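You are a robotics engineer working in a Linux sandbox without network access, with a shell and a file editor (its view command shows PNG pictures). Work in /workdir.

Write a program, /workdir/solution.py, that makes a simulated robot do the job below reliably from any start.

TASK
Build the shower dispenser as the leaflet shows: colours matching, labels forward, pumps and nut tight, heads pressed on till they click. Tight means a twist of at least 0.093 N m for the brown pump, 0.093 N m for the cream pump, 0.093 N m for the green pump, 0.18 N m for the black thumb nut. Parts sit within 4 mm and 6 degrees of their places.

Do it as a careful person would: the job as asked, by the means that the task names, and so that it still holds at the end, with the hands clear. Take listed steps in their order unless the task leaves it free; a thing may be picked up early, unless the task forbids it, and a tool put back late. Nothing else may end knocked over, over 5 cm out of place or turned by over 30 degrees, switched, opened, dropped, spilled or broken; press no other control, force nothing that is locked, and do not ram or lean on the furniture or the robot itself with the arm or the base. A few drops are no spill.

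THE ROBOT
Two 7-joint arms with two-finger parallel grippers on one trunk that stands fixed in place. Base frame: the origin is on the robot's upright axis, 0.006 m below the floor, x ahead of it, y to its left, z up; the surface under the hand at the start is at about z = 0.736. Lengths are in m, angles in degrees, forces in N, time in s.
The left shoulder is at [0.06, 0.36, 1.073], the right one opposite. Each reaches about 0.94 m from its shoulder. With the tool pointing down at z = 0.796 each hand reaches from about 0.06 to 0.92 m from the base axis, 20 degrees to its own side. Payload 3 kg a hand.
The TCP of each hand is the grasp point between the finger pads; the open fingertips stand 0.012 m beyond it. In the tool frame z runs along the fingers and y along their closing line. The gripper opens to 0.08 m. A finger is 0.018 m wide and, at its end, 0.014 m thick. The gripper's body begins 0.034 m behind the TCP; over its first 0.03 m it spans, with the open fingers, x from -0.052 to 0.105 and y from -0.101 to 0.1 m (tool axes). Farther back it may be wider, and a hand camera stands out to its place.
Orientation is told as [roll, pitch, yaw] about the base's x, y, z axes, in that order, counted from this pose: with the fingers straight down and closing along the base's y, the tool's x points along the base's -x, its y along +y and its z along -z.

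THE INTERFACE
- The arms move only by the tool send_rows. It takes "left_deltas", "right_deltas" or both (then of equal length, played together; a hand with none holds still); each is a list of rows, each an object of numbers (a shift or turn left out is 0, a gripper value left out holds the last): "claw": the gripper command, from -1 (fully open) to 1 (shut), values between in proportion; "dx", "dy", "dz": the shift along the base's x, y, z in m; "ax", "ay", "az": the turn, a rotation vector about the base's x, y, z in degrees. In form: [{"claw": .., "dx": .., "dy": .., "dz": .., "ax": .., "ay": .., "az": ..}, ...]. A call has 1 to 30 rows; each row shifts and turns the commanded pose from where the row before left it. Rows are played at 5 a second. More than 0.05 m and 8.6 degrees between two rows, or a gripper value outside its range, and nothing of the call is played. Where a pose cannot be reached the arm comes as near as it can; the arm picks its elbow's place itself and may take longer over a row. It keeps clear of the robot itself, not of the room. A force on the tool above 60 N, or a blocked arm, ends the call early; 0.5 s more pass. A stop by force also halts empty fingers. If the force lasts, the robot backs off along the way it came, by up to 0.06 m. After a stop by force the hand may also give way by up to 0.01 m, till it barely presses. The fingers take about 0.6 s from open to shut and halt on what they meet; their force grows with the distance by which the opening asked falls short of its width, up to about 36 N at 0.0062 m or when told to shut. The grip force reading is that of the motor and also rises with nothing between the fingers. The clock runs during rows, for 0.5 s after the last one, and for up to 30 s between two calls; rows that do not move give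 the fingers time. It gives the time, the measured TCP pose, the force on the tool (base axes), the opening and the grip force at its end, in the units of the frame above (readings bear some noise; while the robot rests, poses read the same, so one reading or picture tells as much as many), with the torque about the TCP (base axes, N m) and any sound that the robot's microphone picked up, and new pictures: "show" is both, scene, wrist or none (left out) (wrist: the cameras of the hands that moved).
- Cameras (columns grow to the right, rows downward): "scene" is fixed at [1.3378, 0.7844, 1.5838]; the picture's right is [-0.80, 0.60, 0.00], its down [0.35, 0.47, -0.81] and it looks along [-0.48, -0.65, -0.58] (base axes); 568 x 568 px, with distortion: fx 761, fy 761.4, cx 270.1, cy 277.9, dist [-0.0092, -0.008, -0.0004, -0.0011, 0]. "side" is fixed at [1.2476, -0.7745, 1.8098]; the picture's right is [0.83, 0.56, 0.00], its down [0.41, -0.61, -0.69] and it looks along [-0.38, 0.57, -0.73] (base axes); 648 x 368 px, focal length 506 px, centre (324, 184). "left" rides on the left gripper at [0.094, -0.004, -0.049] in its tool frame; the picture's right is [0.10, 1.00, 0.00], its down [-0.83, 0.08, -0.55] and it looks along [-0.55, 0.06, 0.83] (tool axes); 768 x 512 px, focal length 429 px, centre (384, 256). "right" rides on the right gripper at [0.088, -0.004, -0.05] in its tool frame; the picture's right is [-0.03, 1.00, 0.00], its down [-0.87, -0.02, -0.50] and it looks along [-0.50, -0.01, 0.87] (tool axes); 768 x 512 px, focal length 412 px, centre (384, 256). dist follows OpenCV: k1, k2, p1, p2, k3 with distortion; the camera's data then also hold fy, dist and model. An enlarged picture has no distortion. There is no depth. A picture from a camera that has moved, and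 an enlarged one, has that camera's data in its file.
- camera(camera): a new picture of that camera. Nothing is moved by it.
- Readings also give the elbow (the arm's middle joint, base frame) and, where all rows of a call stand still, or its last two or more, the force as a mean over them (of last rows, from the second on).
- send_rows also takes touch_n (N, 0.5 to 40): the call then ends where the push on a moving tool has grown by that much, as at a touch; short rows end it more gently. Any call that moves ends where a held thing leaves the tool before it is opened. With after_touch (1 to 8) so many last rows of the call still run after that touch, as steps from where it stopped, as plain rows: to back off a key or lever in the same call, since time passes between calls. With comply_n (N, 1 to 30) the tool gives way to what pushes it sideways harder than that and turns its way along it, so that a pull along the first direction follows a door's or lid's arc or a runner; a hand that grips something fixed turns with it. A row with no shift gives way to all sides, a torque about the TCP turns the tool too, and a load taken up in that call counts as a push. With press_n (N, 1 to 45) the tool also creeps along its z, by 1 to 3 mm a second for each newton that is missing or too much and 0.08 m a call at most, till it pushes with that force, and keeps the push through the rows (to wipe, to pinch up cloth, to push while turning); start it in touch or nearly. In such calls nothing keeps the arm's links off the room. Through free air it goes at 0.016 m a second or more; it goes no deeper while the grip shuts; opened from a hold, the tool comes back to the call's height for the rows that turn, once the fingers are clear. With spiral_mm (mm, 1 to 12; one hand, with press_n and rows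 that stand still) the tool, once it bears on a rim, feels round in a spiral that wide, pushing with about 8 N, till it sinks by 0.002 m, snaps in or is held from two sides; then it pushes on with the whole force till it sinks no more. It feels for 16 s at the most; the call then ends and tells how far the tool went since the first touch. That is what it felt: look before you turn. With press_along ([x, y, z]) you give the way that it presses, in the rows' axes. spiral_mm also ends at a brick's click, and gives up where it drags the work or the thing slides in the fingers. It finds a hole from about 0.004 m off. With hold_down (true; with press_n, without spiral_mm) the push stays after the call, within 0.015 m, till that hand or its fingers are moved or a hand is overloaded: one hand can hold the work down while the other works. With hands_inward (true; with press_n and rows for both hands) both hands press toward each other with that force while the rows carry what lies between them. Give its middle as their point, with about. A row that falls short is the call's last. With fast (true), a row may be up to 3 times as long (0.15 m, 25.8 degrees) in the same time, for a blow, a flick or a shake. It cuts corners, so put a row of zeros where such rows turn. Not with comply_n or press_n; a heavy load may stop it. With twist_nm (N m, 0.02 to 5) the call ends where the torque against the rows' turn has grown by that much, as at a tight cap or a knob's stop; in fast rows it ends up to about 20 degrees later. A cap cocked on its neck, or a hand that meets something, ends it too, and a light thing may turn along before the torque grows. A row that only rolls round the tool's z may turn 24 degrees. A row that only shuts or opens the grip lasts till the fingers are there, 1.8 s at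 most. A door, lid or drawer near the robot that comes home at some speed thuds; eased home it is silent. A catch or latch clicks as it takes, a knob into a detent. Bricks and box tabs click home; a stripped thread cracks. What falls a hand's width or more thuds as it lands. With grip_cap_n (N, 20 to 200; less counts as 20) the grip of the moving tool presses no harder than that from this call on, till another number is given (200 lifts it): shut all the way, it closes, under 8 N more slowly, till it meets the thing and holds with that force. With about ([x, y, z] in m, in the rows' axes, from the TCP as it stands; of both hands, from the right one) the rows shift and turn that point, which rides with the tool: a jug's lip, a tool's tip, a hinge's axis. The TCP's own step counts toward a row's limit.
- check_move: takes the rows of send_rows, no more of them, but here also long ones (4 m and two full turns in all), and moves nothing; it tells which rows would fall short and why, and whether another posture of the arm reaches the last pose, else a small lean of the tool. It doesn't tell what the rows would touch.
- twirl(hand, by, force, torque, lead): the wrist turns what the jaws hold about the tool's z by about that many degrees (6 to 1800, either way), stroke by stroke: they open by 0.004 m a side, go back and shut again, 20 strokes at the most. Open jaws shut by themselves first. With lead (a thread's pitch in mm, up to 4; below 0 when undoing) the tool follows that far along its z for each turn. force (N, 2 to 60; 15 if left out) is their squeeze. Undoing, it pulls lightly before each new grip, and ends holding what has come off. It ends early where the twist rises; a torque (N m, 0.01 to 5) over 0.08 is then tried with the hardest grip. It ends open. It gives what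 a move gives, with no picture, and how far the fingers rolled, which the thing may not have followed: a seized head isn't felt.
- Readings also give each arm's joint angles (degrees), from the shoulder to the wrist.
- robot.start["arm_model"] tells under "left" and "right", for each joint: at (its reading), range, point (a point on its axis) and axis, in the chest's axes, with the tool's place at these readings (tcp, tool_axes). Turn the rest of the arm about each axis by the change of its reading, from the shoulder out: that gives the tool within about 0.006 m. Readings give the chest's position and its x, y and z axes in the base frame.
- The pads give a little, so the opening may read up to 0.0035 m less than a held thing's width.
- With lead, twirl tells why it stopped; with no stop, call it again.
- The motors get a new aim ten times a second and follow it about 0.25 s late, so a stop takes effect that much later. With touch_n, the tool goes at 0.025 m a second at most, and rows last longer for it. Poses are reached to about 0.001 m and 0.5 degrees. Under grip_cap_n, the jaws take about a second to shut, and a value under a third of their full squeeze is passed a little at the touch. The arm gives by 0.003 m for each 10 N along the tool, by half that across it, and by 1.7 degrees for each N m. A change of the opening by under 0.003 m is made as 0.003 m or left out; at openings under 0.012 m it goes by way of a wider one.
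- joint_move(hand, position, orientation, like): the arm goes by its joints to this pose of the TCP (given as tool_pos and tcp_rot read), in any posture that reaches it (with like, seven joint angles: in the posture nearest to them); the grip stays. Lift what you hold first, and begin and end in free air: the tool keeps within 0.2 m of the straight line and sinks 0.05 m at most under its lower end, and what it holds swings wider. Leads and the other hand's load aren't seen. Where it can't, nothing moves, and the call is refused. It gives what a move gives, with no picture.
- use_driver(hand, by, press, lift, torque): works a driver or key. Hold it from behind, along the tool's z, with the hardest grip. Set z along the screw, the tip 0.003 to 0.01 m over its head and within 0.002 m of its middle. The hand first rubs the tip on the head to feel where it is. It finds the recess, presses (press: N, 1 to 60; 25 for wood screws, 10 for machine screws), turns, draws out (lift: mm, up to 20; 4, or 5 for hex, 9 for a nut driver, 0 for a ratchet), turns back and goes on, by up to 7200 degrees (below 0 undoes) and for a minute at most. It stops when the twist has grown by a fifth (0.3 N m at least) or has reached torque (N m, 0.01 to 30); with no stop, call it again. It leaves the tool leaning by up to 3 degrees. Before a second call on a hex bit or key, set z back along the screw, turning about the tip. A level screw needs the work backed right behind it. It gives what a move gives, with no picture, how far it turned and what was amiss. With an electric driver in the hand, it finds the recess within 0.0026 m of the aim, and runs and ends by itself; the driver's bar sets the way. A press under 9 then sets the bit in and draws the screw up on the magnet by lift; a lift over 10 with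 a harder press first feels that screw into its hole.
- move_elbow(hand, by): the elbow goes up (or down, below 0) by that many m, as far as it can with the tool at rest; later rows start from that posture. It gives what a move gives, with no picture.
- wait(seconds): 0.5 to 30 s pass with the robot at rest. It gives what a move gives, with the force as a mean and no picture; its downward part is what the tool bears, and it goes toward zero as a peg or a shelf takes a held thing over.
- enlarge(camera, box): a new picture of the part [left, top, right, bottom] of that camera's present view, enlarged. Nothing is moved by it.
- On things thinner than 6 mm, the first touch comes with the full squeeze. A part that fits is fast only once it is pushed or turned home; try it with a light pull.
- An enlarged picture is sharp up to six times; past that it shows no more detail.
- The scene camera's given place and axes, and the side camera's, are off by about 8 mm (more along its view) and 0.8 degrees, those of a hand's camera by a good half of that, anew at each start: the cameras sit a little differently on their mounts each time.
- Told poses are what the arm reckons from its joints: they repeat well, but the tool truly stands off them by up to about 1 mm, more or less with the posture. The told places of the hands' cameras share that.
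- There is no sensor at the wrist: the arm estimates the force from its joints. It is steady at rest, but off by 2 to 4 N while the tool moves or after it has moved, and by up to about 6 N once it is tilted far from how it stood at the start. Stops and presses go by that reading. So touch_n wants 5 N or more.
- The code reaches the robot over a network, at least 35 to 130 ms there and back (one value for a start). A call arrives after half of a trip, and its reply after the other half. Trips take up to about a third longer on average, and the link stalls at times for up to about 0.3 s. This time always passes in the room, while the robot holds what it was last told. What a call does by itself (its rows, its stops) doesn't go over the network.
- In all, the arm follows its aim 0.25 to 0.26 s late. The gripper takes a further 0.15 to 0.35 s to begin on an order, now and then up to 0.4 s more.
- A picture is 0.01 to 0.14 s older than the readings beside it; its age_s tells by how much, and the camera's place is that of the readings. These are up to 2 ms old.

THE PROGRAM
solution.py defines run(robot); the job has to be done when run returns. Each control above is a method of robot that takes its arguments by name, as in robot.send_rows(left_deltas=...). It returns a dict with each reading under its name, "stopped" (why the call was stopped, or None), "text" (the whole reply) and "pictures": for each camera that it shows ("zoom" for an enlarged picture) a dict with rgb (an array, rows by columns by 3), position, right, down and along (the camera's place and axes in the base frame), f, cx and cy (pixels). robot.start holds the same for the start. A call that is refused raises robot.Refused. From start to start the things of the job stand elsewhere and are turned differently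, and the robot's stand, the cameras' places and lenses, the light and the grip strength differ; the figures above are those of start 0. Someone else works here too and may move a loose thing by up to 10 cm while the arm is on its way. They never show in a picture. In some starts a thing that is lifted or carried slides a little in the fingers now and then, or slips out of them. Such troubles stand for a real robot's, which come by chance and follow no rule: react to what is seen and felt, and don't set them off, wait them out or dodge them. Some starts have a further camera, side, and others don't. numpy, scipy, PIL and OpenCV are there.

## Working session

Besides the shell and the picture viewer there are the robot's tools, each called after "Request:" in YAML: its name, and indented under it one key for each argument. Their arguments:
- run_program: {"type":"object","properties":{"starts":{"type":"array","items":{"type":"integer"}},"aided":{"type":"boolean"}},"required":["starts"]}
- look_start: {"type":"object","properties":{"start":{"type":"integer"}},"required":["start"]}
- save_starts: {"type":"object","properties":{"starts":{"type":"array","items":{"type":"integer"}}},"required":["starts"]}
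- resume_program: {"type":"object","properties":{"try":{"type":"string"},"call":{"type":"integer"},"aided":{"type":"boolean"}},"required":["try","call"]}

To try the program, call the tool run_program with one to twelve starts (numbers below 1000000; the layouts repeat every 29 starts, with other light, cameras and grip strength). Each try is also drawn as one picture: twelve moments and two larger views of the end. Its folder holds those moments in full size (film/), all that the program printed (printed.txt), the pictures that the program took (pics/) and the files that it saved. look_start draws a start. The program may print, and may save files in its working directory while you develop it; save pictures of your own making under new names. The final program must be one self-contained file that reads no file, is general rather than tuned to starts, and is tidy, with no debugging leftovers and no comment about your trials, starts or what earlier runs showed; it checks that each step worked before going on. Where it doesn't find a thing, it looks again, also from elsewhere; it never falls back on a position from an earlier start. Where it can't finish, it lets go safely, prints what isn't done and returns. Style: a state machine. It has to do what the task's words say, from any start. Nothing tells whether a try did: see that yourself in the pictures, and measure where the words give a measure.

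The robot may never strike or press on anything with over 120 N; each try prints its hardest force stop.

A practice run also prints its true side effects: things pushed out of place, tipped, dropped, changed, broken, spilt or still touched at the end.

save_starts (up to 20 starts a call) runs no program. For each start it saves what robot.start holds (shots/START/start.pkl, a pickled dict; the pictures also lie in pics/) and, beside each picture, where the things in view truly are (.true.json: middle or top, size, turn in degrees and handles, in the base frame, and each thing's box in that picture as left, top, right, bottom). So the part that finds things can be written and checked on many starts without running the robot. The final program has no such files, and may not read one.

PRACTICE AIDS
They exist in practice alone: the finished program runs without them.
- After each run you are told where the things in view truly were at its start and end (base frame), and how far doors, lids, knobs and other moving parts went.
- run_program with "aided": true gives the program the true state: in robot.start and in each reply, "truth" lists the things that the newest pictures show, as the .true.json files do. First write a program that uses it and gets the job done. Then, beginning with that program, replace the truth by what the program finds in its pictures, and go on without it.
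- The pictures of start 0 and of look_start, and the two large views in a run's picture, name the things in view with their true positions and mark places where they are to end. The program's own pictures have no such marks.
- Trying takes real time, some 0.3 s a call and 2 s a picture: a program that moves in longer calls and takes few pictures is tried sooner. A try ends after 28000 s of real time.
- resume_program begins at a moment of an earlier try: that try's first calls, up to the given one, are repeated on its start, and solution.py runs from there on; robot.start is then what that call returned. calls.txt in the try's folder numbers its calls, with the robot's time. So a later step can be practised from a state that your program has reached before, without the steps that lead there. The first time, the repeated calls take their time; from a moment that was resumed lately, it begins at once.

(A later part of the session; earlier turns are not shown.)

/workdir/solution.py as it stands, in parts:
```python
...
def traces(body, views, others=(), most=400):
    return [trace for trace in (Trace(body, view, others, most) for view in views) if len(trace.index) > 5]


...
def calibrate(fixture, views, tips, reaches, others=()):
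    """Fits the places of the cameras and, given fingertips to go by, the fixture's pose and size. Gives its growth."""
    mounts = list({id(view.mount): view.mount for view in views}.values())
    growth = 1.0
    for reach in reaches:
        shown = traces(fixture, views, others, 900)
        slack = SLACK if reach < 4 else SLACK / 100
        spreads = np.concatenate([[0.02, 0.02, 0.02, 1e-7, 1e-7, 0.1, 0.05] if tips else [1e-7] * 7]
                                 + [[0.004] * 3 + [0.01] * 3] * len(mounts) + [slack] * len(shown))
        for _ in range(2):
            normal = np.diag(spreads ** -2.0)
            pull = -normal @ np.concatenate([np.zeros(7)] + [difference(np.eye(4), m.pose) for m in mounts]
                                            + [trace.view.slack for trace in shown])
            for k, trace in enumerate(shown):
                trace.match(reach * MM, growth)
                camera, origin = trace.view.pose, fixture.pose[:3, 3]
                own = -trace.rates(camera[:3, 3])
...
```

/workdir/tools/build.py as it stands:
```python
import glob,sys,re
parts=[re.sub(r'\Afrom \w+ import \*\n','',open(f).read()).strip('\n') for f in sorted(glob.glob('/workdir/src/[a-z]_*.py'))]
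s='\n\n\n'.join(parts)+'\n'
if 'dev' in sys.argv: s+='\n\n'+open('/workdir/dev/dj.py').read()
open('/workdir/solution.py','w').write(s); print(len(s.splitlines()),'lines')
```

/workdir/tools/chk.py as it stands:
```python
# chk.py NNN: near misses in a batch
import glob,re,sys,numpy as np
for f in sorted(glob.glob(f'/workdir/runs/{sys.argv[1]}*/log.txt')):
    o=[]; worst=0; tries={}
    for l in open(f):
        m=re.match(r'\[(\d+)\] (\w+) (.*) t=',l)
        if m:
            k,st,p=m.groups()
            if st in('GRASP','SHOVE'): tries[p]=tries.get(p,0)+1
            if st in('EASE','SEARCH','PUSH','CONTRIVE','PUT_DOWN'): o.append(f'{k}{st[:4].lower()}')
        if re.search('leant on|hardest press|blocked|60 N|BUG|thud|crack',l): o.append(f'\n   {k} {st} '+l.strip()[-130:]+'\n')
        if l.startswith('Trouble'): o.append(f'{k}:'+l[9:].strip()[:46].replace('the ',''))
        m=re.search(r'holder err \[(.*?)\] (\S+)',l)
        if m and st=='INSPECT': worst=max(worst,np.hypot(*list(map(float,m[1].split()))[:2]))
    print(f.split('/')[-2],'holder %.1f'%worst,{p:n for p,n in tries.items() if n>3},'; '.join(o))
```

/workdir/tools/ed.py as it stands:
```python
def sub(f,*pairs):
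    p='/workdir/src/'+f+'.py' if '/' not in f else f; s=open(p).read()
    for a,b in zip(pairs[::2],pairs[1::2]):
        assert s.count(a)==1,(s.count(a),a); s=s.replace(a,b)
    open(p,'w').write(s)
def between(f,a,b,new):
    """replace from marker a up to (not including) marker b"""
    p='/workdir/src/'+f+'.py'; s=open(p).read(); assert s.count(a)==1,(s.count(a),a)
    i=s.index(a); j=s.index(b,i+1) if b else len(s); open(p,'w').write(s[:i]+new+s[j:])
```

```bash
cd /workdir; sed -i "/print('SCORE'/d" src/c_vision.py; grep -n "calibrate(" src/*.py; cat src/d_scene.py
```

```text
src/c_vision.py:283:def calibrate(fixture, views, tips, reaches, others=()):
src/c_vision.py:350:            scale *= calibrate(board, views, tips, reaches)
src/c_vision.py:356:            scale *= calibrate(fixture, views, tips, reaches)
from c_vision import *
# ---------------------------------------------------------------- the scene

LEGIBLE = 0.1  # the least contrast of a bottle's printed name


class Obstacles:
    """Points to keep clear of, above a ground whose height is given by a function."""

    FAR = 0.025

    def __init__(self, points, ground=lambda points: -1):
        self.points, self.ground = points, ground
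        self.tree = cKDTree(points, balanced_tree=False, compact_nodes=False)

    def close_by(self):
        """The same obstacles, quicker to ask since gaps are told only up to a few millimetres."""
        other = copy.copy(self)
        other.FAR = 6 * MM
        return other

    def gaps(self, centres, radii):
        """The least gap that each group of balls leaves."""
        distance = self.tree.query(centres, distance_upper_bound=np.max(radii) + self.FAR, eps=0.02)[0]
        return (np.minimum(distance, centres[..., 2] - self.ground(centres)) - radii).min(-1, initial=self.FAR)


class Part(Body):
    """A loose part of the kit. Its pose is None while it is not known where it is."""

    def __init__(self, kind, colour, shape):
        super().__init__(shape)
        self.kind, self.colour, self.name = kind, colour, f"{colour} {kind}"
        self.round, self.faced = kind in ("pump", "nut"), kind != "bottle"
        self.handled = self.fastened = self.done = self.sought = False
        self.tries, self.last_seen, self.hope = 0, None, None
        self.clarity = 0.45 if self.name == "green head" else 0.62
        self.core = (shape.solids[0].min(0) + shape.solids[0].max(0)) / 2

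    @property
    def centre(self):
        return apply(self.pose, self.core)

    def lose(self):
        self.last_seen, self.pose = self.centre, None

    def lies(self):
        """The orientations in which the part can rest, as poses that put its core at the origin."""
        side = turn(X, 90)
        ways = {"bottle": [(np.eye(4), 90, 10), (side, 360, 10), (turn(X, 55), 360, 15)],
                "pump": [(side, 360, 6), (turn(X, 79), 360, 6), (np.eye(4), 1, 1)],
                "plate": [(np.eye(4), 360, 4), (turn(X, 171), 360, 4)],
                "nut": [(np.eye(4), 1, 1), (side, 180, 20)],
                "head": [(way, 360, 15) for way in [*turn(X, [0, -25, 25, 180]), *side @ turn(Z, [-76, 76])]]}
        turns = [turn(Z, np.arange(0, span, step)) @ way for way, span, step in ways[self.kind]]
        return np.concatenate(turns) @ shift(-self.core)


class Scene:
    """What is known about the things on the table."""

    def __init__(self):
        self.fixture = self.holder = self.leaflet = self.basket = None
        self.parts, self.order = {}, COLOURS
        self.random, self.mishaps, self.eased = np.random.default_rng(0), [], []

    @property
    def furniture(self):
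        return [body for body in (self.fixture, self.holder, self.leaflet, self.basket) if body]

    def furnish(self, fixture, scale):
        self.fixture = Body(Shape(*bench_pieces(), scale, spacing=4, grain=3), fixture.pose)
        self.holder = Body(Shape(*holder_pieces(), scale, spacing=3, grain=3), fixture.pose)
        self.unit = scale * MM
        self.table = fixture.pose @ shift(-Z * BOARD_DEPTH * self.unit)
        for kind, make in PART_SHAPES.items():
            shape = make(scale)
            for colour in {"plate": ["steel"], "nut": ["black"]}.get(kind, COLOURS):
                self.parts[kind, colour] = Part(kind, colour, shape)

    def at(self, millimetres):
        """Points of the fixture."""
        return apply(self.fixture.pose, np.asarray(millimetres) * self.unit)

    def seat(self, part):
        """The pose of a part in the finished dispenser."""
        if part.kind in ("plate", "nut"):
            point = {"plate": [0, POCKETS[1, 1], POST[2]], "nut": POST + Z * PLATE}[part.kind]
        else:
            point = POCKETS[self.order.index(part.colour)] + Z * SEAT_HEIGHTS[part.kind]
        return self.holder.pose @ shift(np.array(point) * self.unit)

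    def misfit(self, part):
        """By how many millimetres a part is beside its seat and above it, and by how many degrees tilted and turned."""
        local = inverse(self.seat(part)) @ part.pose
        point = (POST[1] - POCKETS[1, 1]) * Y * (part.kind == "plate")
        offset = apply(local, point * self.unit) / self.unit - point
        return norm(offset[:2]), offset[2], tilt(local), 0 if part.round else abs(heading(local[:3, 0]))

    def bodies(self, without=()):
        bodies = *self.furniture, *self.parts.values()
        return [body for body in bodies if body.pose is not None and body not in without]

    def loose(self):
        return [part for part in self.parts.values() if part.pose is not None and not part.done]

    def supposing(self, places):
        """A copy of the scene in which some parts have these other places, or none."""
        other = copy.copy(self)
        other.parts = {key: copy.copy(part) if part in places else part for key, part in self.parts.items()}
        for part, place in places.items():
            other.parts[part.kind, part.colour].pose = place
        return other

    def holds(self, point):
        """Whether a point lies over the holder or a hole of the rack."""
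        over_holder = (np.abs(apply(inverse(self.holder.pose), point)[:2]) < np.array([95, 45]) * self.unit).all()
        return over_holder or norm(self.at(RACK_HOLES) - point).min() < 0.015

    def dread(self, tools):
        """A cost for tool poses like those at which something has gone wrong; infinite if that happened twice."""
        count = sum(np.exp(-apart(tools, mishap, 0.03, 25) ** 2) for mishap in self.mishaps if tools.size)
        return np.where(count > 1.4, np.inf, 1.2 * count)

    def ground(self, points, overhang=0):
        """The height of the board, for points up to so many millimetres beyond its edge, or else of the table."""
        if self.fixture is None:
            return TABLE_HEIGHT + 0.29
        x, y = np.moveaxis((points - self.fixture.pose[:3, 3]) @ self.fixture.pose[:3, :2] / self.unit, -1, 0)
        inside = (np.abs(x) < BOARD_X[1] + overhang) & (y > BOARD_Y[0] - overhang) & (y < BOARD_Y[1] + overhang)
        return np.where(inside, self.fixture.pose[2, 3], self.table[2, 3])

    def obstacles(self, without=()):
        skins = [apply(body.pose, body.shape.skin) for body in self.bodies(without)]
        return Obstacles(np.vstack(skins + [np.zeros((1, 3))]), self.ground)

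    def clearance(self, points, without=(), most=0.015):
        """The least gap from each group of points to the bodies; below zero where it sinks into one."""
        return np.min([body.clearances(points, most).min(-1) for body in self.bodies(without)], axis=0)

    def balance(self, view):
        if self.fixture is None:
            return view
        board = self.at(box(np.linspace(*BOARD_X, 90), np.linspace(*BOARD_Y, 36), [2]))
        wood = self.at(box(np.linspace(-400, 400, 60), (-260, -230, -200, -185, 125, 140, 155), [2 - BOARD_DEPTH]))
        view.balance(*(spots[view.sees(spots, self.bodies())] for spots in (board, wood)))
        return view

    # -- finding parts

    def tint(self, colour, points, views, others, doubt=0.1):
        """How surely each point shows this colour in all views that see it."""
        total = count = 0
        for view in views:
            seen = view.sees(points, others)
            total, count = total + seen * np.sqrt(view.shows(colour, points)), count + seen
        return (total / (count + doubt)) ** 2

    def seeds(self, part, views, near, radius):
        """Places where the part may rest, since its colour stands out just above them; the likeliest first."""
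        size, height = {"bottle": (0.02, 0.024), "plate": (0.04, 0.004)}.get(part.kind, (0.01, 0.012))
        step, others = size / 2.5, self.bodies([part])
        span = np.arange(-radius, radius, step)
        cells = box(span, span, [0]) + near
        cells[:, 2] = self.ground(cells, 45 * (part.kind == "plate"))
        tint = np.zeros(len(cells))
        local = np.abs(apply(inverse(self.table), cells)[:, :2]) / [0.42, 0.26]
        remoteness = np.clip(local.max(1), 1, None)
        close = (local < [1.6, 1.35]).all(1)
        tint[close] = self.tint(part.colour, cells[close] + height * Z, views, others, 1.0)
        tint = tint.reshape(len(span), -1)
        blob = ndimage.gaussian_filter(tint, 1.3) - 0.9 * ndimage.gaussian_filter(tint, 5)
        peaks = np.flatnonzero((blob == ndimage.maximum_filter(blob, 7)) & (blob > 0.025))
        seeds = list(cells[peaks[np.argsort(-blob.ravel()[peaks] / remoteness[peaks] ** 3)]])
        perches = list(self.at(RACK_HOLES + Z * TUBE_END)) * (part.kind == "pump")
        if part.handled:
            tops = thinned(self.obstacles([part, self.leaflet, self.basket]).points, 0.006)
            tops = tops[(tops[:, 2] > self.ground(tops) + 0.01) & (norm((tops - near)[:, :2]) < radius)]
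            tint = self.tint(part.colour, tops + height * Z, views, others, 1.0)
            perches += list(thinned(tops[np.argsort(-tint)[:min(30, (tint > 0.15).sum())]], 0.03)[:3])
        return seeds[:1] + perches + seeds[1:24]

    def lift(self, part):
        """How far the part is above the ground."""
        corners = apply(part.pose, part.shape.corners)
        return np.percentile(corners[:, 2] - self.ground(corners), 3)

    def sunk(self, part, place, depth):
        """Whether a part at this place would be that deep in the furniture or in what is already built."""
        if part.kind == "bottle" and self.holds(place[:3, 3]):
            return False
        return self.clearance(apply(place, part.shape.solids[0]), [part] + self.loose()) < -depth

    def credit(self, part, views):
        """How well the views bear out the part's outline and colour at its pose."""
        if self.lift(part) < -5 * MM or self.sunk(part, part.pose, 4.5 * MM):
            return 0
        others, solid = self.bodies([part]), part.shape.solids[0]
        inner = apply(part.pose, part.core + 0.6 * (solid - part.core)[::len(solid) // 40 + 1])
        inner[:, 2] = np.maximum(inner[:, 2], self.ground(inner) + 3 * MM)
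        sights = np.array([view.sees(inner, others) for view in views])
        seen, lone = sights.any(0), sights.any(1).sum() < min(2, len(views))
        tint = self.tint(part.colour, inner[seen], views, others).mean() if seen.any() else 0
        return agreement(part, views, others) * min(1 - 0.25 * lone, 0.4 + 1.5 * tint, 0.6 + seen.mean())

    def bore_shows(self, head, views):
        """Whether the upper end of a head is dark in its middle, as its underside is."""
        end = (HEAD + 0.5 if tilt(head.pose) < 90 else -0.5)
        points = apply(head.pose, np.vstack([ring(1, end, sides=8), ring(7, end, sides=8)]) * self.unit)
        lights = [view.hues(points)[0] for view in views if view.sees(points, self.bodies(), 0).all()]
        return sum(np.median(light[8:]) - light[:8].mean() - 0.2 for light in lights) > 0

    def seems_flipped(self, part, views):
        """Whether a head or the nut, whose outlines hardly tell it, lies the other way up than supposed."""
        upward = part.pose[2, 2]
        if part.kind == "head" and abs(upward) > 0.7:
            return self.bore_shows(part, views) == (upward > 0)
        return part.kind == "nut" and abs(upward) > 0.95 and 2.8 * MM < -upward * self.lift(part) < 7 * MM

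    def refine(self, part, guess, views):
        """Fits the part from a close guess. Gives its credit and its pose."""
        part.pose, others = guess, self.bodies([part])
        fit(part, views, (4, 2.5, 1.5), others)
        if self.seems_flipped(part, views):
            part.pose = part.pose @ about(part.core, turn(Y, 180))
            fit(part, views, (4, 2.5, 1.5), others)
        return self.credit(part, views), part.pose

    def nozzle_guesses(self, head, views):
        """A head's pose, turned round its axis in the few ways in which the views best bear out its nozzle."""
        poses = head.pose @ turn(Z, np.arange(0, 360, 3))
        scores = likeness(head.shape, poses, box(*[(-MM, 0, MM)] * 3), views, self.bodies([head]), 1.2 * MM).max(1)
        peaks = np.flatnonzero(scores == ndimage.maximum_filter(scores, 5, mode="wrap"))
        return poses[peaks[np.argsort(-scores[peaks])[:4]]]

    def settle(self, part, guess, views):
        """Like refine(), from a rough guess."""
        for blur in (4 * MM, 3 * MM):
            spins = self.random.normal(size=(60, 3)) * 2.2 * blur / part.shape.radius * (np.arange(60) > 0)[:, None]
            poses = about(apply(guess, part.core), pose(Rotation.from_rotvec(spins).as_matrix())) @ guess
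            guess = likeliest(part.shape, poses, box(*[np.arange(-2, 3) * 0.7 * blur] * 3), views,
                              self.bodies([part]), blur)
        return self.refine(part, guess, views)

    def guesses(self, part, seed, views):
        """The three best poses for a part that rests near the seed, each with its score."""
        lies, found = part.lies(), []
        blur, count = {"bottle": (4.5 * MM, 7), "plate": (5 * MM, 14)}.get(part.kind, (3 * MM, 4))
        moves = box(*[np.arange(-count, count + 1) * blur] * 2, [0])
        poses = shift(seed - np.outer(apply(lies, part.shape.corners)[..., 2].min(1), Z)) @ lies
        scores = likeness(part.shape, poses, moves, views, self.bodies([part]), blur)
        for _ in range(3):
            which, move = np.unravel_index(scores.argmax(), scores.shape)
            found.append((scores[which, move], shift(moves[move]) @ poses[which]))
            scores[norm(difference(poses, poses[which])[:, 3:]) < 0.7] = 0
        return [(score, place) for score, place in found if not self.sunk(part, place, 0.01)]

    def find(self, part, views):
        """Seeks a part: round where it should be, or else all over the table. Tells whether it was found."""
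        before, found = part.pose, [(0.7 * part.clarity, None)]
        seeds = self.seeds(part, views, *((self.fixture.middle, 0.65) if before is None else (part.centre, 0.15)))
        if before is not None:
            credit, place = self.refine(part, before, views)
            found.append((credit + 0.04, place))
        if part.handled and found[-1][0] < part.clarity:
            found += [self.refine(part, shift(rise * MM * Z) @ self.seat(part), views) for rise in (0, 5, 10)]
        for first in range(0, len(seeds), 4):
            guesses = [guess for seed in seeds[first:first + 4] for guess in self.guesses(part, seed, views)]
            guesses.sort(key=lambda guess: -guess[0])
            found += [self.settle(part, guess, views) for score, guess in guesses[:4]
                      if score > max(0.8 * guesses[0][0], 0.2)]
            if max(credit for credit, _ in found) > part.clarity:
                break
        part.pose = max(found, key=lambda item: item[0])[1]
        if part.kind == "head" and part.pose is not None:
            found = [self.refine(part, guess, views) for guess in (part.pose, *self.nozzle_guesses(part, views))]
            part.pose = max(found, key=lambda item: item[0])[1]
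        if before is not None:
            part.last_seen = apply(before, part.core)
        if part.kind == "bottle":
            self.keep_face(part, before)
        if part.pose is not None and part.kind != "pump" and abs(self.lift(part)) < 3 * MM \
                and np.radians(tilt(part.pose)) * part.shape.radius < 3 * MM:
            part.pose = about(part.centre, swing(part.pose[:3, 2], Z)) @ part.pose
            part.pose = shift(-Z * self.lift(part)) @ part.pose
        return part.pose is not None

    def follow(self, body, views, riders=()):
        """The step by which a body that slides on the table, with its riders, has moved from where it should be."""
        def tried(start, reaches, freedom, doubt):
            body.move(difference(before, start), riders)
            fit(body, views, reaches, others, freedom, riders=riders)
            found = agreement(body, views, others) - doubt, body.pose
            body.move(difference(body.pose, before), riders)
            return found

        others, before = self.bodies([body]), body.pose
        places = [(max(agreement(body, views, others), 0.4), before), tried(before, (4, 2.5, 1.5), NUDGED, 0)]
        if any(view.sees(apply(before, body.shape.points)).mean() > 0.3 for view in views):
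            places += [tried(before @ shift(x * MM * X), (7, 4, 2.5, 1.5), LEVEL, 0.04) for x in (-6, 0, 6)]
            if max(score for score, _ in places) < 0.55:
                places.append(tried(before, (25, 15, 8, 4, 2), LEVEL, 0.15))
            if max(score for score, _ in places) < 0.55 and body is self.holder:
                places.append(tried(self.scan(body, views, self.bodies([body, *riders])), (10, 6, 4, 2), LEVEL, 0.15))
        return difference(before, max(places, key=lambda item: item[0])[1])

    @staticmethod
    def scan(body, views, others):
        """A rough pose for a body that has been moved by up to a hand's width."""
        turns, found = about(body.middle, turn(Z, np.arange(-40, 41, 5))) @ body.pose, []
        moves = box(*[np.arange(-3, 4) * 6 * MM] * 2, [0])
        for offset in box(*[np.arange(-2, 3) * 42 * MM] * 2, [0]):
            scores = likeness(body.shape, shift(offset) @ turns, moves, views, others, 4 * MM)
            which, move = np.unravel_index(scores.argmax(), scores.shape)
            found.append((scores.max(), shift(offset + moves[move]) @ turns[which]))
        return max(found, key=lambda item: item[0])[1]

    def riders(self, body):
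        """What stands on a piece of furniture and goes along when that slides."""
        built = [part for part in self.parts.values() if part.done]
        if body is not self.fixture:
            return built if body is self.holder else []
        lying = [part for part in self.loose() if self.lift(part) < 0.01]
        return [self.holder] + built + [part for part in lying if self.ground(part.centre) > self.table[2, 3]]

    def track(self, views):
        """Follows the board and the holder, which slide when they are pushed. Grazing views misplace the board."""
        if any(angle(view.pose[:3, 2], -Z) < 55 for view in views):
            self.fixture.move(self.follow(self.fixture, views), self.riders(self.fixture))
        self.holder.move(self.follow(self.holder, views, self.riders(self.holder)), self.riders(self.holder))

    def opening(self, part):
        """A point just over the neck, stem or stud that takes a part."""
        if part.kind in ("plate", "nut"):
            return apply(self.holder.pose, np.r_[POST[:2], STUD_TOP + 2] * self.unit)
        height = MOUTH if part.kind == "pump" else SEAT_HEIGHTS["pump"] + STEM_TOP
        return apply(self.seat(self.parts["bottle", part.colour]), (height + 3) * Z * self.unit)

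    def sight_seat(self, part, views):
        """The seat of a part in the hand, shifted to where the views show the neck, stem or stud that takes it."""
        scene = self.supposing({part: None})
        scene.track(views)
        if part.kind == "bottle":
            return self.seat(part)
        taker = self.parts.get(({"pump": "bottle", "head": "pump"}.get(part.kind), part.colour))
        mate = Body(taker.shape, self.seat(taker)) if taker else Body(stud_shape(self.unit / MM), self.holder.pose)
        before = mate.middle
        fit(mate, views, (3, 2, 1, 0.6), scene.bodies([taker or self.holder]), SHIFTED)
        return shift((mate.middle - before) * [1, 1, 0]) @ self.seat(part)

    def review(self, views, subject):
        """Follows whatever else has moved, among the things that these views of a subject show well."""
        self.track(views)
        for part in (part for part in self.loose() if part is not subject):
            skin, others = apply(part.pose, part.shape.skin[::20]), self.bodies([part])
            in_view = all(view.sees(skin, others).mean() > 0.7 for view in views)
            if in_view and self.credit(part, views) < 0.6 * part.clarity:
                self.find(part, views)

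    # -- print and colours

    def read_order(self, views):
        """Which colour goes into which pocket, by the tags on the holder's front."""
        tags = [apply(self.holder.pose, box(x + np.linspace(-20, 20, 9), [TAG_Y], (16, 31)) * self.unit)
                for x in POCKETS[:, 0]]
        tints = {colour: [self.tint(colour, tag, views, self.bodies()).mean() for tag in tags] for colour in COLOURS}
        self.order = max(itertools.permutations(COLOURS),
                         key=lambda order: sum(tints[colour][k] for k, colour in enumerate(order)))

    @staticmethod
    def keep_face(bottle, before):
        """A bottle's label is still known to be on the same face only if the bottle is much where it was."""
        bottle.faced &= before is not None and bottle.pose is not None
        if bottle.faced:
            ways = bottle.pose @ turn(Z, SQUARE)
            changes = apart(ways, before, 0.015, 23)
            bottle.pose, bottle.faced = ways[changes.argmin()], bool(changes.min() < 1)

    def lettering(self, bottle, face, view):
        """How clearly a line of print stands out on a bottle's face, shadows apart; nan if the view cannot tell."""
        heights = np.arange(40, 78, 0.5)
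        points = apply(face, box(np.arange(-13, 13, 0.5), [-BOTTLE_HALF], heights) * self.unit)
        rows = apply(face, box(np.linspace(-13, 13, 5), [-BOTTLE_HALF], np.add(LABEL_ROWS, (-2, 0, 2))) * self.unit)
        slant = angle(view.eye - rows.mean(0), -face[:3, 1])
        if slant > 68 or not view.sees(rows, self.bodies([bottle])).all():
            return np.nan
        ink = view.hues(points)[0].reshape(-1, len(heights)) * (-4 if bottle.colour == "cream" else 1)
        lines = ndimage.uniform_filter1d(ndimage.white_tophat(ink, (1, 19)).mean(0), 3)
        below, name, above = np.interp(np.add.outer(LABEL_ROWS, np.arange(-2, 3)), heights, lines)
        strength = (name - np.maximum(below, above)).max()
        return strength if strength > LEGIBLE or (strength < LEGIBLE / 2 and slant < 64) else np.nan

    def read_label(self, bottle, views):
        """Turns a bottle's frame to where its label is. Gives the normals of the faces that still want a look:
        in the holder always the front one, and else those that may bear the label."""
        faces = bottle.pose @ turn(Z, SQUARE)
        strengths = np.fmax.reduce([[self.lettering(bottle, face, view) for face in faces] for view in views])
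        unseen, read = np.isnan(strengths), (strengths > LEGIBLE).any()
        if read or unseen.sum() <= 1:
            bottle.pose, bottle.faced = faces[np.where(unseen, LEGIBLE, strengths).argmax()], True
        elif not unseen[0]:
            bottle.faced = False
        front = unseen & (angle(faces[:, :3, 1], self.holder.pose[:3, 1]) < 45)
        in_doubt = front if front.any() and not read and self.holds(bottle.centre) else unseen & (not bottle.faced)
        return -faces[in_doubt, :3, 1]
```

```bash
cd /workdir; cat > tools/e13.py <<'EOF'
from ed import *
sub('c_vision','''def calibrate(fixture, views, tips, reaches, others=()):
    """Fits the places of the cameras and, given fingertips to go by, the fixture's pose and size. Gives its growth."""''',
'''def calibrate(fixture, views, tips, reaches):
    """Fits the cameras' places and the fixture's pose and size to its edges and the fingertips'. Gives its growth."""''',
'''traces(fixture, views, others, 900)''','''traces(fixture, views, most=900)''',
'''np.concatenate([[0.02, 0.02, 0.02, 1e-7, 1e-7, 0.1, 0.05] if tips else [1e-7] * 7]
                                 + [[0.004] * 3 + [0.01] * 3] * len(mounts) + [slack] * len(shown))''',
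'''np.concatenate([[0.02, 0.02, 0.02, 1e-7, 1e-7, 0.1, 0.05]]
                                 + [[0.004] * 3 + [0.01] * 3] * len(mounts) + [slack] * len(shown))''')
EOF
cd tools; PYTHONPATH=. python e13.py; cd ..; python tools/build.py; awk 'length>120' solution.py; python tools/build.py dev; ls RESUME* WRONGLABEL SURVEY STOP 2>&1; cat LIMIT
```

```text
2828 lines
2915 lines
ls: cannot access 'RESUME*': No such file or directory
ls: cannot access 'WRONGLABEL': No such file or directory
ls: cannot access 'SURVEY': No such file or directory
ls: cannot access 'STOP': No such file or directory
25
```

Request:
run_program:
  starts: [2015,3054,3059,3067,3050,3081,3064,3040]
  aided: true

```text
start 2015: the simulator could not run this start; take another

start 3054: the simulator could not run this start; take another

start 3059: the simulator could not run this start; take another

start 3067: the simulator could not run this start; take another

start 3050: the simulator could not run this start; take another

start 3081: the simulator could not run this start; take another

start 3064: the simulator could not run this start; take another

start 3040: the simulator could not run this start; take another
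```

```bash
cd /workdir; df -h . /tmp; free -m; ls -t runs | head; ps aux --sort=-%mem | head -8; du -sh runs shots cache 2>/dev/null
```

```text
Filesystem      Size  Used Avail Use% Mounted on
/dev/vda        252G   13G   69G  16% /
/dev/vda        252G   13G   69G  16% /
               total        used        free      shared  buff/cache   available
Mem:            3984         372        3410          13         467        3612
Swap:              0           0           0
052_start2013
052_start2014
052_start2018
052_start2012
052_start2019
052_start2017
052_start2016
052_start2015
051_start2008
051_start2011
USER       PID %CPU %MEM    VSZ   RSS TTY      STAT START   TIME COMMAND
root         1  0.4  0.3  68964 15708 ?        S<Ll Jan04   7:50 /process_api --firecracker-init --addr 0.0.0.0:2024 --max-ws-buffer-size 32768 --block-local-connections --log-vsock-port 5002 --control-vsock-port 5001 --listen-vsock-port 2024 --tcp-readiness-only --auth-required
agent    19695  0.0  0.1   7112  4204 ?        R    17:55   0:00 ps aux --sort=-%mem
agent      448  0.0  0.0   6164  3640 ?        Ss   Jan04   0:01 bash /dev/fd/3
agent    19687  0.0  0.0   6164  3376 ?        S    17:55   0:00 bash /dev/fd/3
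agent    19696  0.0  0.0   7696  3204 ?        S    17:55   0:00 head -8
agent    19688  0.0  0.0   5904  2952 ?        S    17:55   0:00 bash /dev/fd/3
9.9G	runs
820M	shots
126M	cache
```

Request:
run_program:
  starts: [3057]
  aided: true

```text
start 3057: the program ran to its end; ended at 1737 s after 765 calls; force stops 0; side effects: none; picture: runs/059_start3057/film.png
truly, at the start (base frame, m): brown dispenser bottle middle [0.611, -0.245, 0.786], turned -169.0 degrees; cream dispenser bottle middle [0.646, -0.37, 0.786], turned 146.0 degrees; green dispenser bottle middle [0.644, -0.186, 0.786], turned -104.0 degrees; lock plate middle [0.802, -0.061, 0.749], turned -76.0 degrees; brown pump middle [0.796, 0.099, 0.754], turned -29.0 degrees; cream pump middle [0.54, -0.034, 0.755], turned -75.0 degrees; green pump middle [0.686, 0.238, 0.754], turned -101.0 degrees; black thumb nut middle [0.83, 0.172, 0.748], turned -154.0 degrees; brown pump head middle [0.713, 0.138, 0.75], turned 172.0 degrees; cream pump head middle [0.591, 0.185, 0.75], turned -22.0 degrees; green pump head middle [0.727, 0.263, 0.75], turned -107.0 degrees; shower dispenser leaflet middle [0.412, -0.01, 0.859], turned 85.0 degrees; dispenser holder middle [0.67, -0.033, 0.8], turned 85.0 degrees; dispenser work board middle [0.7, -0.035, 0.771], turned 85.0 degrees
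truly, at the end (base frame, m): brown dispenser bottle middle [0.676, -0.095, 0.794], turned 82.0 degrees; cream dispenser bottle middle [0.681, -0.034, 0.794], turned 85.0 degrees; green dispenser bottle middle [0.687, 0.027, 0.794], turned 85.0 degrees; lock plate middle [0.664, -0.032, 0.853], turned 85.0 degrees; brown pump middle [0.676, -0.095, 0.817], turned -12.0 degrees; cream pump middle [0.681, -0.034, 0.817], turned -50.0 degrees; green pump middle [0.687, 0.027, 0.817], turned -71.0 degrees; black thumb nut middle [0.635, -0.03, 0.855], turned -35.0 degrees; brown pump head middle [0.689, -0.096, 0.871], turned 85.0 degrees; cream pump head middle [0.694, -0.036, 0.871], turned 85.0 degrees; green pump head middle [0.7, 0.026, 0.871], turned 85.0 degrees
Trouble: the cream head slipped out of the fingers
The dispenser is built.
END t=1737 real 2126
```

Request:
run_program:
  starts: [2015,3054,3067,3050,3081,3064,3040]
  aided: true

```text
start 2015: the program ran to its end; ended at 1784 s after 781 calls; force stops 0; side effects: none; picture: runs/060_start2015/film.png
truly, at the start (base frame, m): brown dispenser bottle middle [0.619, -0.179, 0.778], turned -100.0 degrees; cream dispenser bottle middle [0.564, -0.349, 0.778], turned -104.0 degrees; green dispenser bottle middle [0.581, -0.243, 0.778], turned 163.0 degrees; lock plate middle [0.878, -0.053, 0.737], turned -62.0 degrees; brown pump middle [0.658, 0.246, 0.791], turned -121.0 degrees; cream pump middle [0.732, 0.171, 0.746], turned 97.0 degrees; green pump middle [0.547, 0.249, 0.735], turned 33.0 degrees; black thumb nut middle [0.858, 0.296, 0.738], turned 139.0 degrees; brown pump head middle [0.857, 0.094, 0.74], turned 70.0 degrees; cream pump head middle [0.733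, 0.295, 0.74], turned -57.0 degrees; green pump head middle [0.614, 0.199, 0.74], turned 7.0 degrees; shower dispenser leaflet middle [0.433, -0.029, 0.849], turned 83.0 degrees; dispenser holder middle [0.69, -0.008, 0.793], turned 85.0 degrees; dispenser work board middle [0.722, -0.01, 0.762], turned 85.0 degrees
truly, at the end (base frame, m): brown dispenser bottle middle [0.697, -0.075, 0.786], turned 85.0 degrees; cream dispenser bottle middle [0.702, -0.009, 0.786], turned 84.0 degrees; green dispenser bottle middle [0.707, 0.055, 0.786], turned 85.0 degrees; lock plate middle [0.684, -0.007, 0.848], turned 86.0 degrees; brown pump middle [0.697, -0.075, 0.81], turned -150.0 degrees; cream pump middle [0.702, -0.009, 0.81], turned 169.0 degrees; green pump middle [0.707, 0.055, 0.81], turned -71.0 degrees; black thumb nut middle [0.653, -0.005, 0.851], turned -7.0 degrees; brown pump head middle [0.711, -0.075, 0.867], turned 86.0 degrees; cream pump head middle [0.715, -0.01, 0.867], turned 86.0 degrees; green pump head middle [0.72, 0.054, 0.867], turned 86.0 degrees
Trouble: the black nut is not where it was
The dispenser is built.
END t=1784 real 2792

start 3054: the program ran to its end; ended at 1668 s after 701 calls; force stops 0; side effects: none; picture: runs/060_start3054/film.png
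truly, at the start (base frame, m): brown dispenser bottle middle [0.644, -0.394, 0.792], turned 63.0 degrees; cream dispenser bottle middle [0.639, -0.518, 0.792], turned 25.0 degrees; green dispenser bottle middle [0.601, -0.33, 0.792], turned -76.0 degrees; lock plate middle [0.783, -0.483, 0.753], turned -15.0 degrees; brown pump middle [0.748, 0.073, 0.761], turned 153.0 degrees; cream pump middle [0.66, 0.007, 0.761], turned 171.0 degrees; green pump middle [0.629, 0.136, 0.805], turned 87.0 degrees; black thumb nut middle [0.81, 0.084, 0.753], turned -103.0 degrees; brown pump head middle [0.853, -0.119, 0.747], turned -73.0 degrees; cream pump head middle [0.563, 0.146, 0.754], turned 128.0 degrees; green pump head middle [0.732, 0.011, 0.755], turned -86.0 degrees; shower dispenser leaflet middle [0.427, -0.172, 0.879], turned 91.0 degrees; dispenser holder middle [0.675, -0.169, 0.807], turned 89.0 degrees; dispenser work board middle [0.706, -0.17, 0.776], turned 89.0 degrees
truly, at the end (base frame, m): brown dispenser bottle middle [0.687, -0.232, 0.8], turned 88.0 degrees; cream dispenser bottle middle [0.687, -0.17, 0.8], turned 87.0 degrees; green dispenser bottle middle [0.688, -0.107, 0.8], turned 88.0 degrees; lock plate middle [0.668, -0.17, 0.861], turned 89.0 degrees; brown pump middle [0.687, -0.232, 0.823], turned -99.0 degrees; cream pump middle [0.687, -0.17, 0.823], turned -180.0 degrees; green pump middle [0.688, -0.107, 0.823], turned 69.0 degrees; black thumb nut middle [0.64, -0.169, 0.863], turned -82.0 degrees; brown pump head middle [0.7, -0.233, 0.879], turned 89.0 degrees; cream pump head middle [0.701, -0.17, 0.879], turned 89.0 degrees; green pump head middle [0.702, -0.107, 0.879], turned 91.0 degrees
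The dispenser is built.
END t=1668 real 2637

start 3067: the program ran to its end; ended at 1951 s after 906 calls; force stops 0; side effects: none; picture: runs/060_start3067/film.png
truly, at the start (base frame, m): brown dispenser bottle middle [0.485, -0.305, 0.746], turned 157.0 degrees; cream dispenser bottle middle [0.596, -0.395, 0.778], turned -149.0 degrees; green dispenser bottle middle [0.646, -0.248, 0.778], turned 111.0 degrees; lock plate middle [0.722, -0.385, 0.74], turned 149.0 degrees; brown pump middle [0.775, 0.11, 0.745], turned -75.0 degrees; cream pump middle [0.561, -0.113, 0.745], turned -135.0 degrees; green pump middle [0.649, 0.243, 0.745], turned -137.0 degrees; black thumb nut middle [0.912, 0.16, 0.731], turned 23.0 degrees; brown pump head middle [0.586, -0.051, 0.741], turned -127.0 degrees; cream pump head middle [0.719, 0.201, 0.741], turned 150.0 degrees; green pump head middle [0.786, 0.205, 0.741], turned 51.0 degrees; shower dispenser leaflet middle [0.423, -0.007, 0.865], turned 81.0 degrees; dispenser holder middle [0.686, -0.06, 0.792], turned 81.0 degrees; dispenser work board middle [0.716, -0.065, 0.762], turned 81.0 degrees
truly, at the end (base frame, m): brown dispenser bottle middle [0.688, -0.124, 0.785], turned 81.0 degrees; cream dispenser bottle middle [0.697, -0.063, 0.785], turned 80.0 degrees; green dispenser bottle middle [0.708, -0.001, 0.785], turned 81.0 degrees; lock plate middle [0.679, -0.059, 0.845], turned 80.0 degrees; brown pump middle [0.688, -0.124, 0.808], turned -16.0 degrees; cream pump middle [0.697, -0.063, 0.808], turned 71.0 degrees; green pump middle [0.708, -0.001, 0.808], turned 68.0 degrees; black thumb nut middle [0.651, -0.055, 0.847], turned -44.0 degrees; brown pump head middle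 [0.701, -0.126, 0.862], turned 82.0 degrees; cream pump head middle [0.71, -0.064, 0.862], turned 85.0 degrees; green pump head middle [0.721, -0.004, 0.862], turned 80.0 degrees
Trouble: the black nut slipped out of the fingers
Trouble: the black nut slipped out of the fingers
Trouble: the black nut slipped out of the fingers
The dispenser is built.
END t=1951 real 2934

start 3050: the program ran to its end; ended at 1973 s after 847 calls; force stops 0; side effects: none; picture: runs/060_start3050/film.png
truly, at the start (base frame, m): brown dispenser bottle middle [0.78, 0.292, 0.79], turned -169.0 degrees; cream dispenser bottle middle [0.86, 0.355, 0.756], turned -103.0 degrees; green dispenser bottle middle [0.705, 0.221, 0.79], turned -50.0 degrees; lock plate middle [0.58, 0.342, 0.75], turned 123.0 degrees; brown pump middle [0.626, -0.026, 0.757], turned -47.0 degrees; cream pump middle [0.8, 0.06, 0.757], turned 2.0 degrees; green pump middle [0.56, -0.115, 0.757], turned -40.0 degrees; black thumb nut middle [0.594, -0.26, 0.749], turned -43.0 degrees; brown pump head middle [0.727, -0.251, 0.751], turned 179.0 degrees; cream pump head middle [0.859, -0.157, 0.743], turned 179.0 degrees; green pump head middle [0.688, -0.196, 0.751], turned 23.0 degrees; dispenser work board middle [0.67, 0.046, 0.773], turned -82.0 degrees; dispenser holder middle [0.701, 0.05, 0.804], turned -82.0 degrees
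truly, at the end (base frame, m): brown dispenser bottle middle [0.664, 0.11, 0.797], turned -86.0 degrees; cream dispenser bottle middle [0.669, 0.046, 0.797], turned -87.0 degrees; green dispenser bottle middle [0.675, -0.02, 0.797], turned -86.0 degrees; lock plate middle [0.689, 0.046, 0.86], turned -86.0 degrees; brown pump middle [0.664, 0.11, 0.822], turned -39.0 degrees; cream pump middle [0.669, 0.046, 0.822], turned -155.0 degrees; green pump middle [0.675, -0.02, 0.822], turned -39.0 degrees; black thumb nut middle [0.719, 0.049, 0.862], turned -139.0 degrees; brown pump head middle [0.65, 0.108, 0.879], turned -84.0 degrees; cream pump head middle [0.656, 0.044, 0.879], turned -84.0 degrees; green pump head middle [0.661, -0.021, 0.879], turned -85.0 degrees
The dispenser is built.
END t=1973 real 3024

start 3081: the program ran to its end; ended at 1913 s after 832 calls; force stops 0; side effects: none; picture: runs/060_start3081/film.png
truly, at the start (base frame, m): brown dispenser bottle middle [0.608, -0.099, 0.775], turned -77.0 degrees; cream dispenser bottle middle [0.718, -0.485, 0.767], turned 111.0 degrees; green dispenser bottle middle [0.719, -0.326, 0.775], turned 97.0 degrees; lock plate middle [0.881, -0.173, 0.737], turned 72.0 degrees; brown pump middle [0.524, 0.171, 0.734], turned -127.0 degrees; cream pump middle [0.7, -0.218, 0.744], turned -100.0 degrees; green pump middle [0.64, 0.208, 0.743], turned -72.0 degrees; black thumb nut middle [0.826, 0.135, 0.737], turned -83.0 degrees; brown pump head middle [0.724, 0.214, 0.739], turned 178.0 degrees; cream pump head middle [0.823, 0.023, 0.739], turned -63.0 degrees; green pump head middle [0.673, 0.086, 0.739], turned -166.0 degrees; shower dispenser leaflet middle [0.471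, -0.159, 0.849], turned 101.0 degrees; dispenser holder middle [0.71, -0.079, 0.789], turned 101.0 degrees; dispenser work board middle [0.739, -0.074, 0.76], turned 101.0 degrees
truly, at the end (base frame, m): brown dispenser bottle middle [0.733, -0.138, 0.782], turned 100.0 degrees; cream dispenser bottle middle [0.721, -0.078, 0.782], turned 100.0 degrees; green dispenser bottle middle [0.709, -0.017, 0.782], turned 100.0 degrees; lock plate middle [0.704, -0.08, 0.842], turned 100.0 degrees; brown pump middle [0.733, -0.138, 0.805], turned 170.0 degrees; cream pump middle [0.721, -0.078, 0.805], turned -178.0 degrees; green pump middle [0.709, -0.017, 0.805], turned 82.0 degrees; black thumb nut middle [0.676, -0.086, 0.844], turned -90.0 degrees; brown pump head middle [0.746, -0.136, 0.86], turned 100.0 degrees; cream pump head middle [0.734, -0.075, 0.86], turned 101.0 degrees; green pump head middle [0.722, -0.015, 0.86], turned 101.0 degrees
Trouble: the hand was held back on its way from the cream pump
Trouble: the cream head is not where it was
The dispenser is built.
END t=1913 real 2857

start 3064: the program ran to its end; ended at 1630 s after 730 calls; force stops 0; side effects: none; picture: runs/060_start3064/film.png
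truly, at the start (base frame, m): brown dispenser bottle middle [0.714, 0.296, 0.781], turned -13.0 degrees; cream dispenser bottle middle [0.877, 0.3, 0.749], turned 140.0 degrees; green dispenser bottle middle [0.796, 0.198, 0.781], turned 0.0 degrees; lock plate middle [0.554, 0.315, 0.742], turned 153.0 degrees; brown pump middle [0.776, -0.219, 0.741], turned -126.0 degrees; cream pump middle [0.668, -0.143, 0.75], turned -120.0 degrees; green pump middle [0.668, -0.216, 0.75], turned 2.0 degrees; black thumb nut middle [0.494, -0.196, 0.742], turned -79.0 degrees; brown pump head middle [0.6, -0.238, 0.744], turned 80.0 degrees; cream pump head middle [0.557, -0.088, 0.744], turned 140.0 degrees; green pump head middle [0.775, -0.139, 0.744], turned 37.0 degrees; dispenser holder middle [0.677, 0.042, 0.795], turned -95.0 degrees; dispenser work board middle [0.647, 0.045, 0.765], turned -95.0 degrees; shower dispenser leaflet middle [0.937, 0.02, 0.867], turned -95.0 degrees
truly, at the end (base frame, m): brown dispenser bottle middle [0.673, 0.106, 0.789], turned -96.0 degrees; cream dispenser bottle middle [0.667, 0.043, 0.789], turned -97.0 degrees; green dispenser bottle middle [0.661, -0.021, 0.789], turned -95.0 degrees; lock plate middle [0.685, 0.04, 0.849], turned -95.0 degrees; brown pump middle [0.673, 0.106, 0.812], turned 61.0 degrees; cream pump middle [0.667, 0.043, 0.812], turned 87.0 degrees; green pump middle [0.661, -0.021, 0.812], turned 173.0 degrees; black thumb nut middle [0.714, 0.039, 0.852], turned -88.0 degrees; brown pump head middle [0.66, 0.107, 0.867], turned -95.0 degrees; cream pump head middle [0.654, 0.044, 0.867], turned -95.0 degrees; green pump head middle [0.647, -0.02, 0.867], turned -94.0 degrees
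Trouble: the fingers did not get the brown pump
The dispenser is built.
END t=1630 real 2386

start 3040: the program ran to its end; ended at 1883 s after 782 calls; force stops 0; side effects: none; picture: runs/060_start3040/film.png
truly, at the start (base frame, m): brown dispenser bottle middle [0.727, -0.141, 0.789], turned 110.0 degrees; cream dispenser bottle middle [0.826, -0.279, 0.781], turned 2.0 degrees; green dispenser bottle middle [0.67, -0.094, 0.789], turned -124.0 degrees; lock plate middle [0.85, -0.121, 0.752], turned -161.0 degrees; brown pump middle [0.738, 0.262, 0.759], turned 79.0 degrees; cream pump middle [0.627, 0.004, 0.75], turned 7.0 degrees; green pump middle [0.542, 0.342, 0.759], turned -158.0 degrees; black thumb nut middle [0.76, 0.381, 0.751], turned -100.0 degrees; brown pump head middle [0.621, 0.085, 0.753], turned -104.0 degrees; cream pump head middle [0.687, 0.371, 0.753], turned -39.0 degrees; green pump head middle [0.829, 0.22, 0.753], turned -148.0 degrees; shower dispenser leaflet middle [0.465, 0.029, 0.862], turned 104.0 degrees; dispenser holder middle [0.717, 0.09, 0.803], turned 104.0 degrees; dispenser work board middle [0.746, 0.097, 0.774], turned 104.0 degrees
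truly, at the end (base frame, m): brown dispenser bottle middle [0.744, 0.029, 0.797], turned 103.0 degrees; cream dispenser bottle middle [0.729, 0.089, 0.797], turned 102.0 degrees; green dispenser bottle middle [0.715, 0.148, 0.797], turned 102.0 degrees; lock plate middle [0.713, 0.086, 0.855], turned 103.0 degrees; brown pump middle [0.744, 0.029, 0.819], turned -4.0 degrees; cream pump middle [0.729, 0.089, 0.819], turned -96.0 degrees; green pump middle [0.715, 0.148, 0.819], turned -65.0 degrees; black thumb nut middle [0.684, 0.078, 0.858], turned 153.0 degrees; brown pump head middle [0.757, 0.031, 0.873], turned 102.0 degrees; cream pump head middle [0.742, 0.092, 0.873], turned 103.0 degrees; green pump head middle [0.728, 0.151, 0.873], turned 104.0 degrees
Trouble: the cream head has slid in the fingers
The dispenser is built.
END t=1883 real 3045
```

```bash
cd /workdir; python tools/chk.py 060; python tools/chk.py 059
```

```text
060_start2015 holder 2.1 {} 139:black nut is not where it was
060_start3040 holder 1.6 {} 185:cream head has slid in fingers
060_start3050 holder 2.1 {} 31cont; 32ease
060_start3054 holder 3.9 {} 
060_start3064 holder 1.9 {} 109:fingers did not get brown pump
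060_start3067 holder 1.8 {'black nut': 7} 
   148 CARRY #543 l joint   z 0.8489 F [-2.4, -0.2, -0.4] Tz 0.16 w 0.0 g 33.9 STOP stopped: the held thing left the tool | heard: thud
; 148:black nut slipped out of fingers; 151sear; 183:black nut slipped out of fingers; 186sear; 205:black nut slipped out of fingers; 208sear
060_start3081 holder 3.4 {} 100:hand was held back on its way from cre; 237:cream head is not where it was
059_start3057 holder 2.0 {} 115sear; 202:cream head slipped out of fingers; 205sear
```

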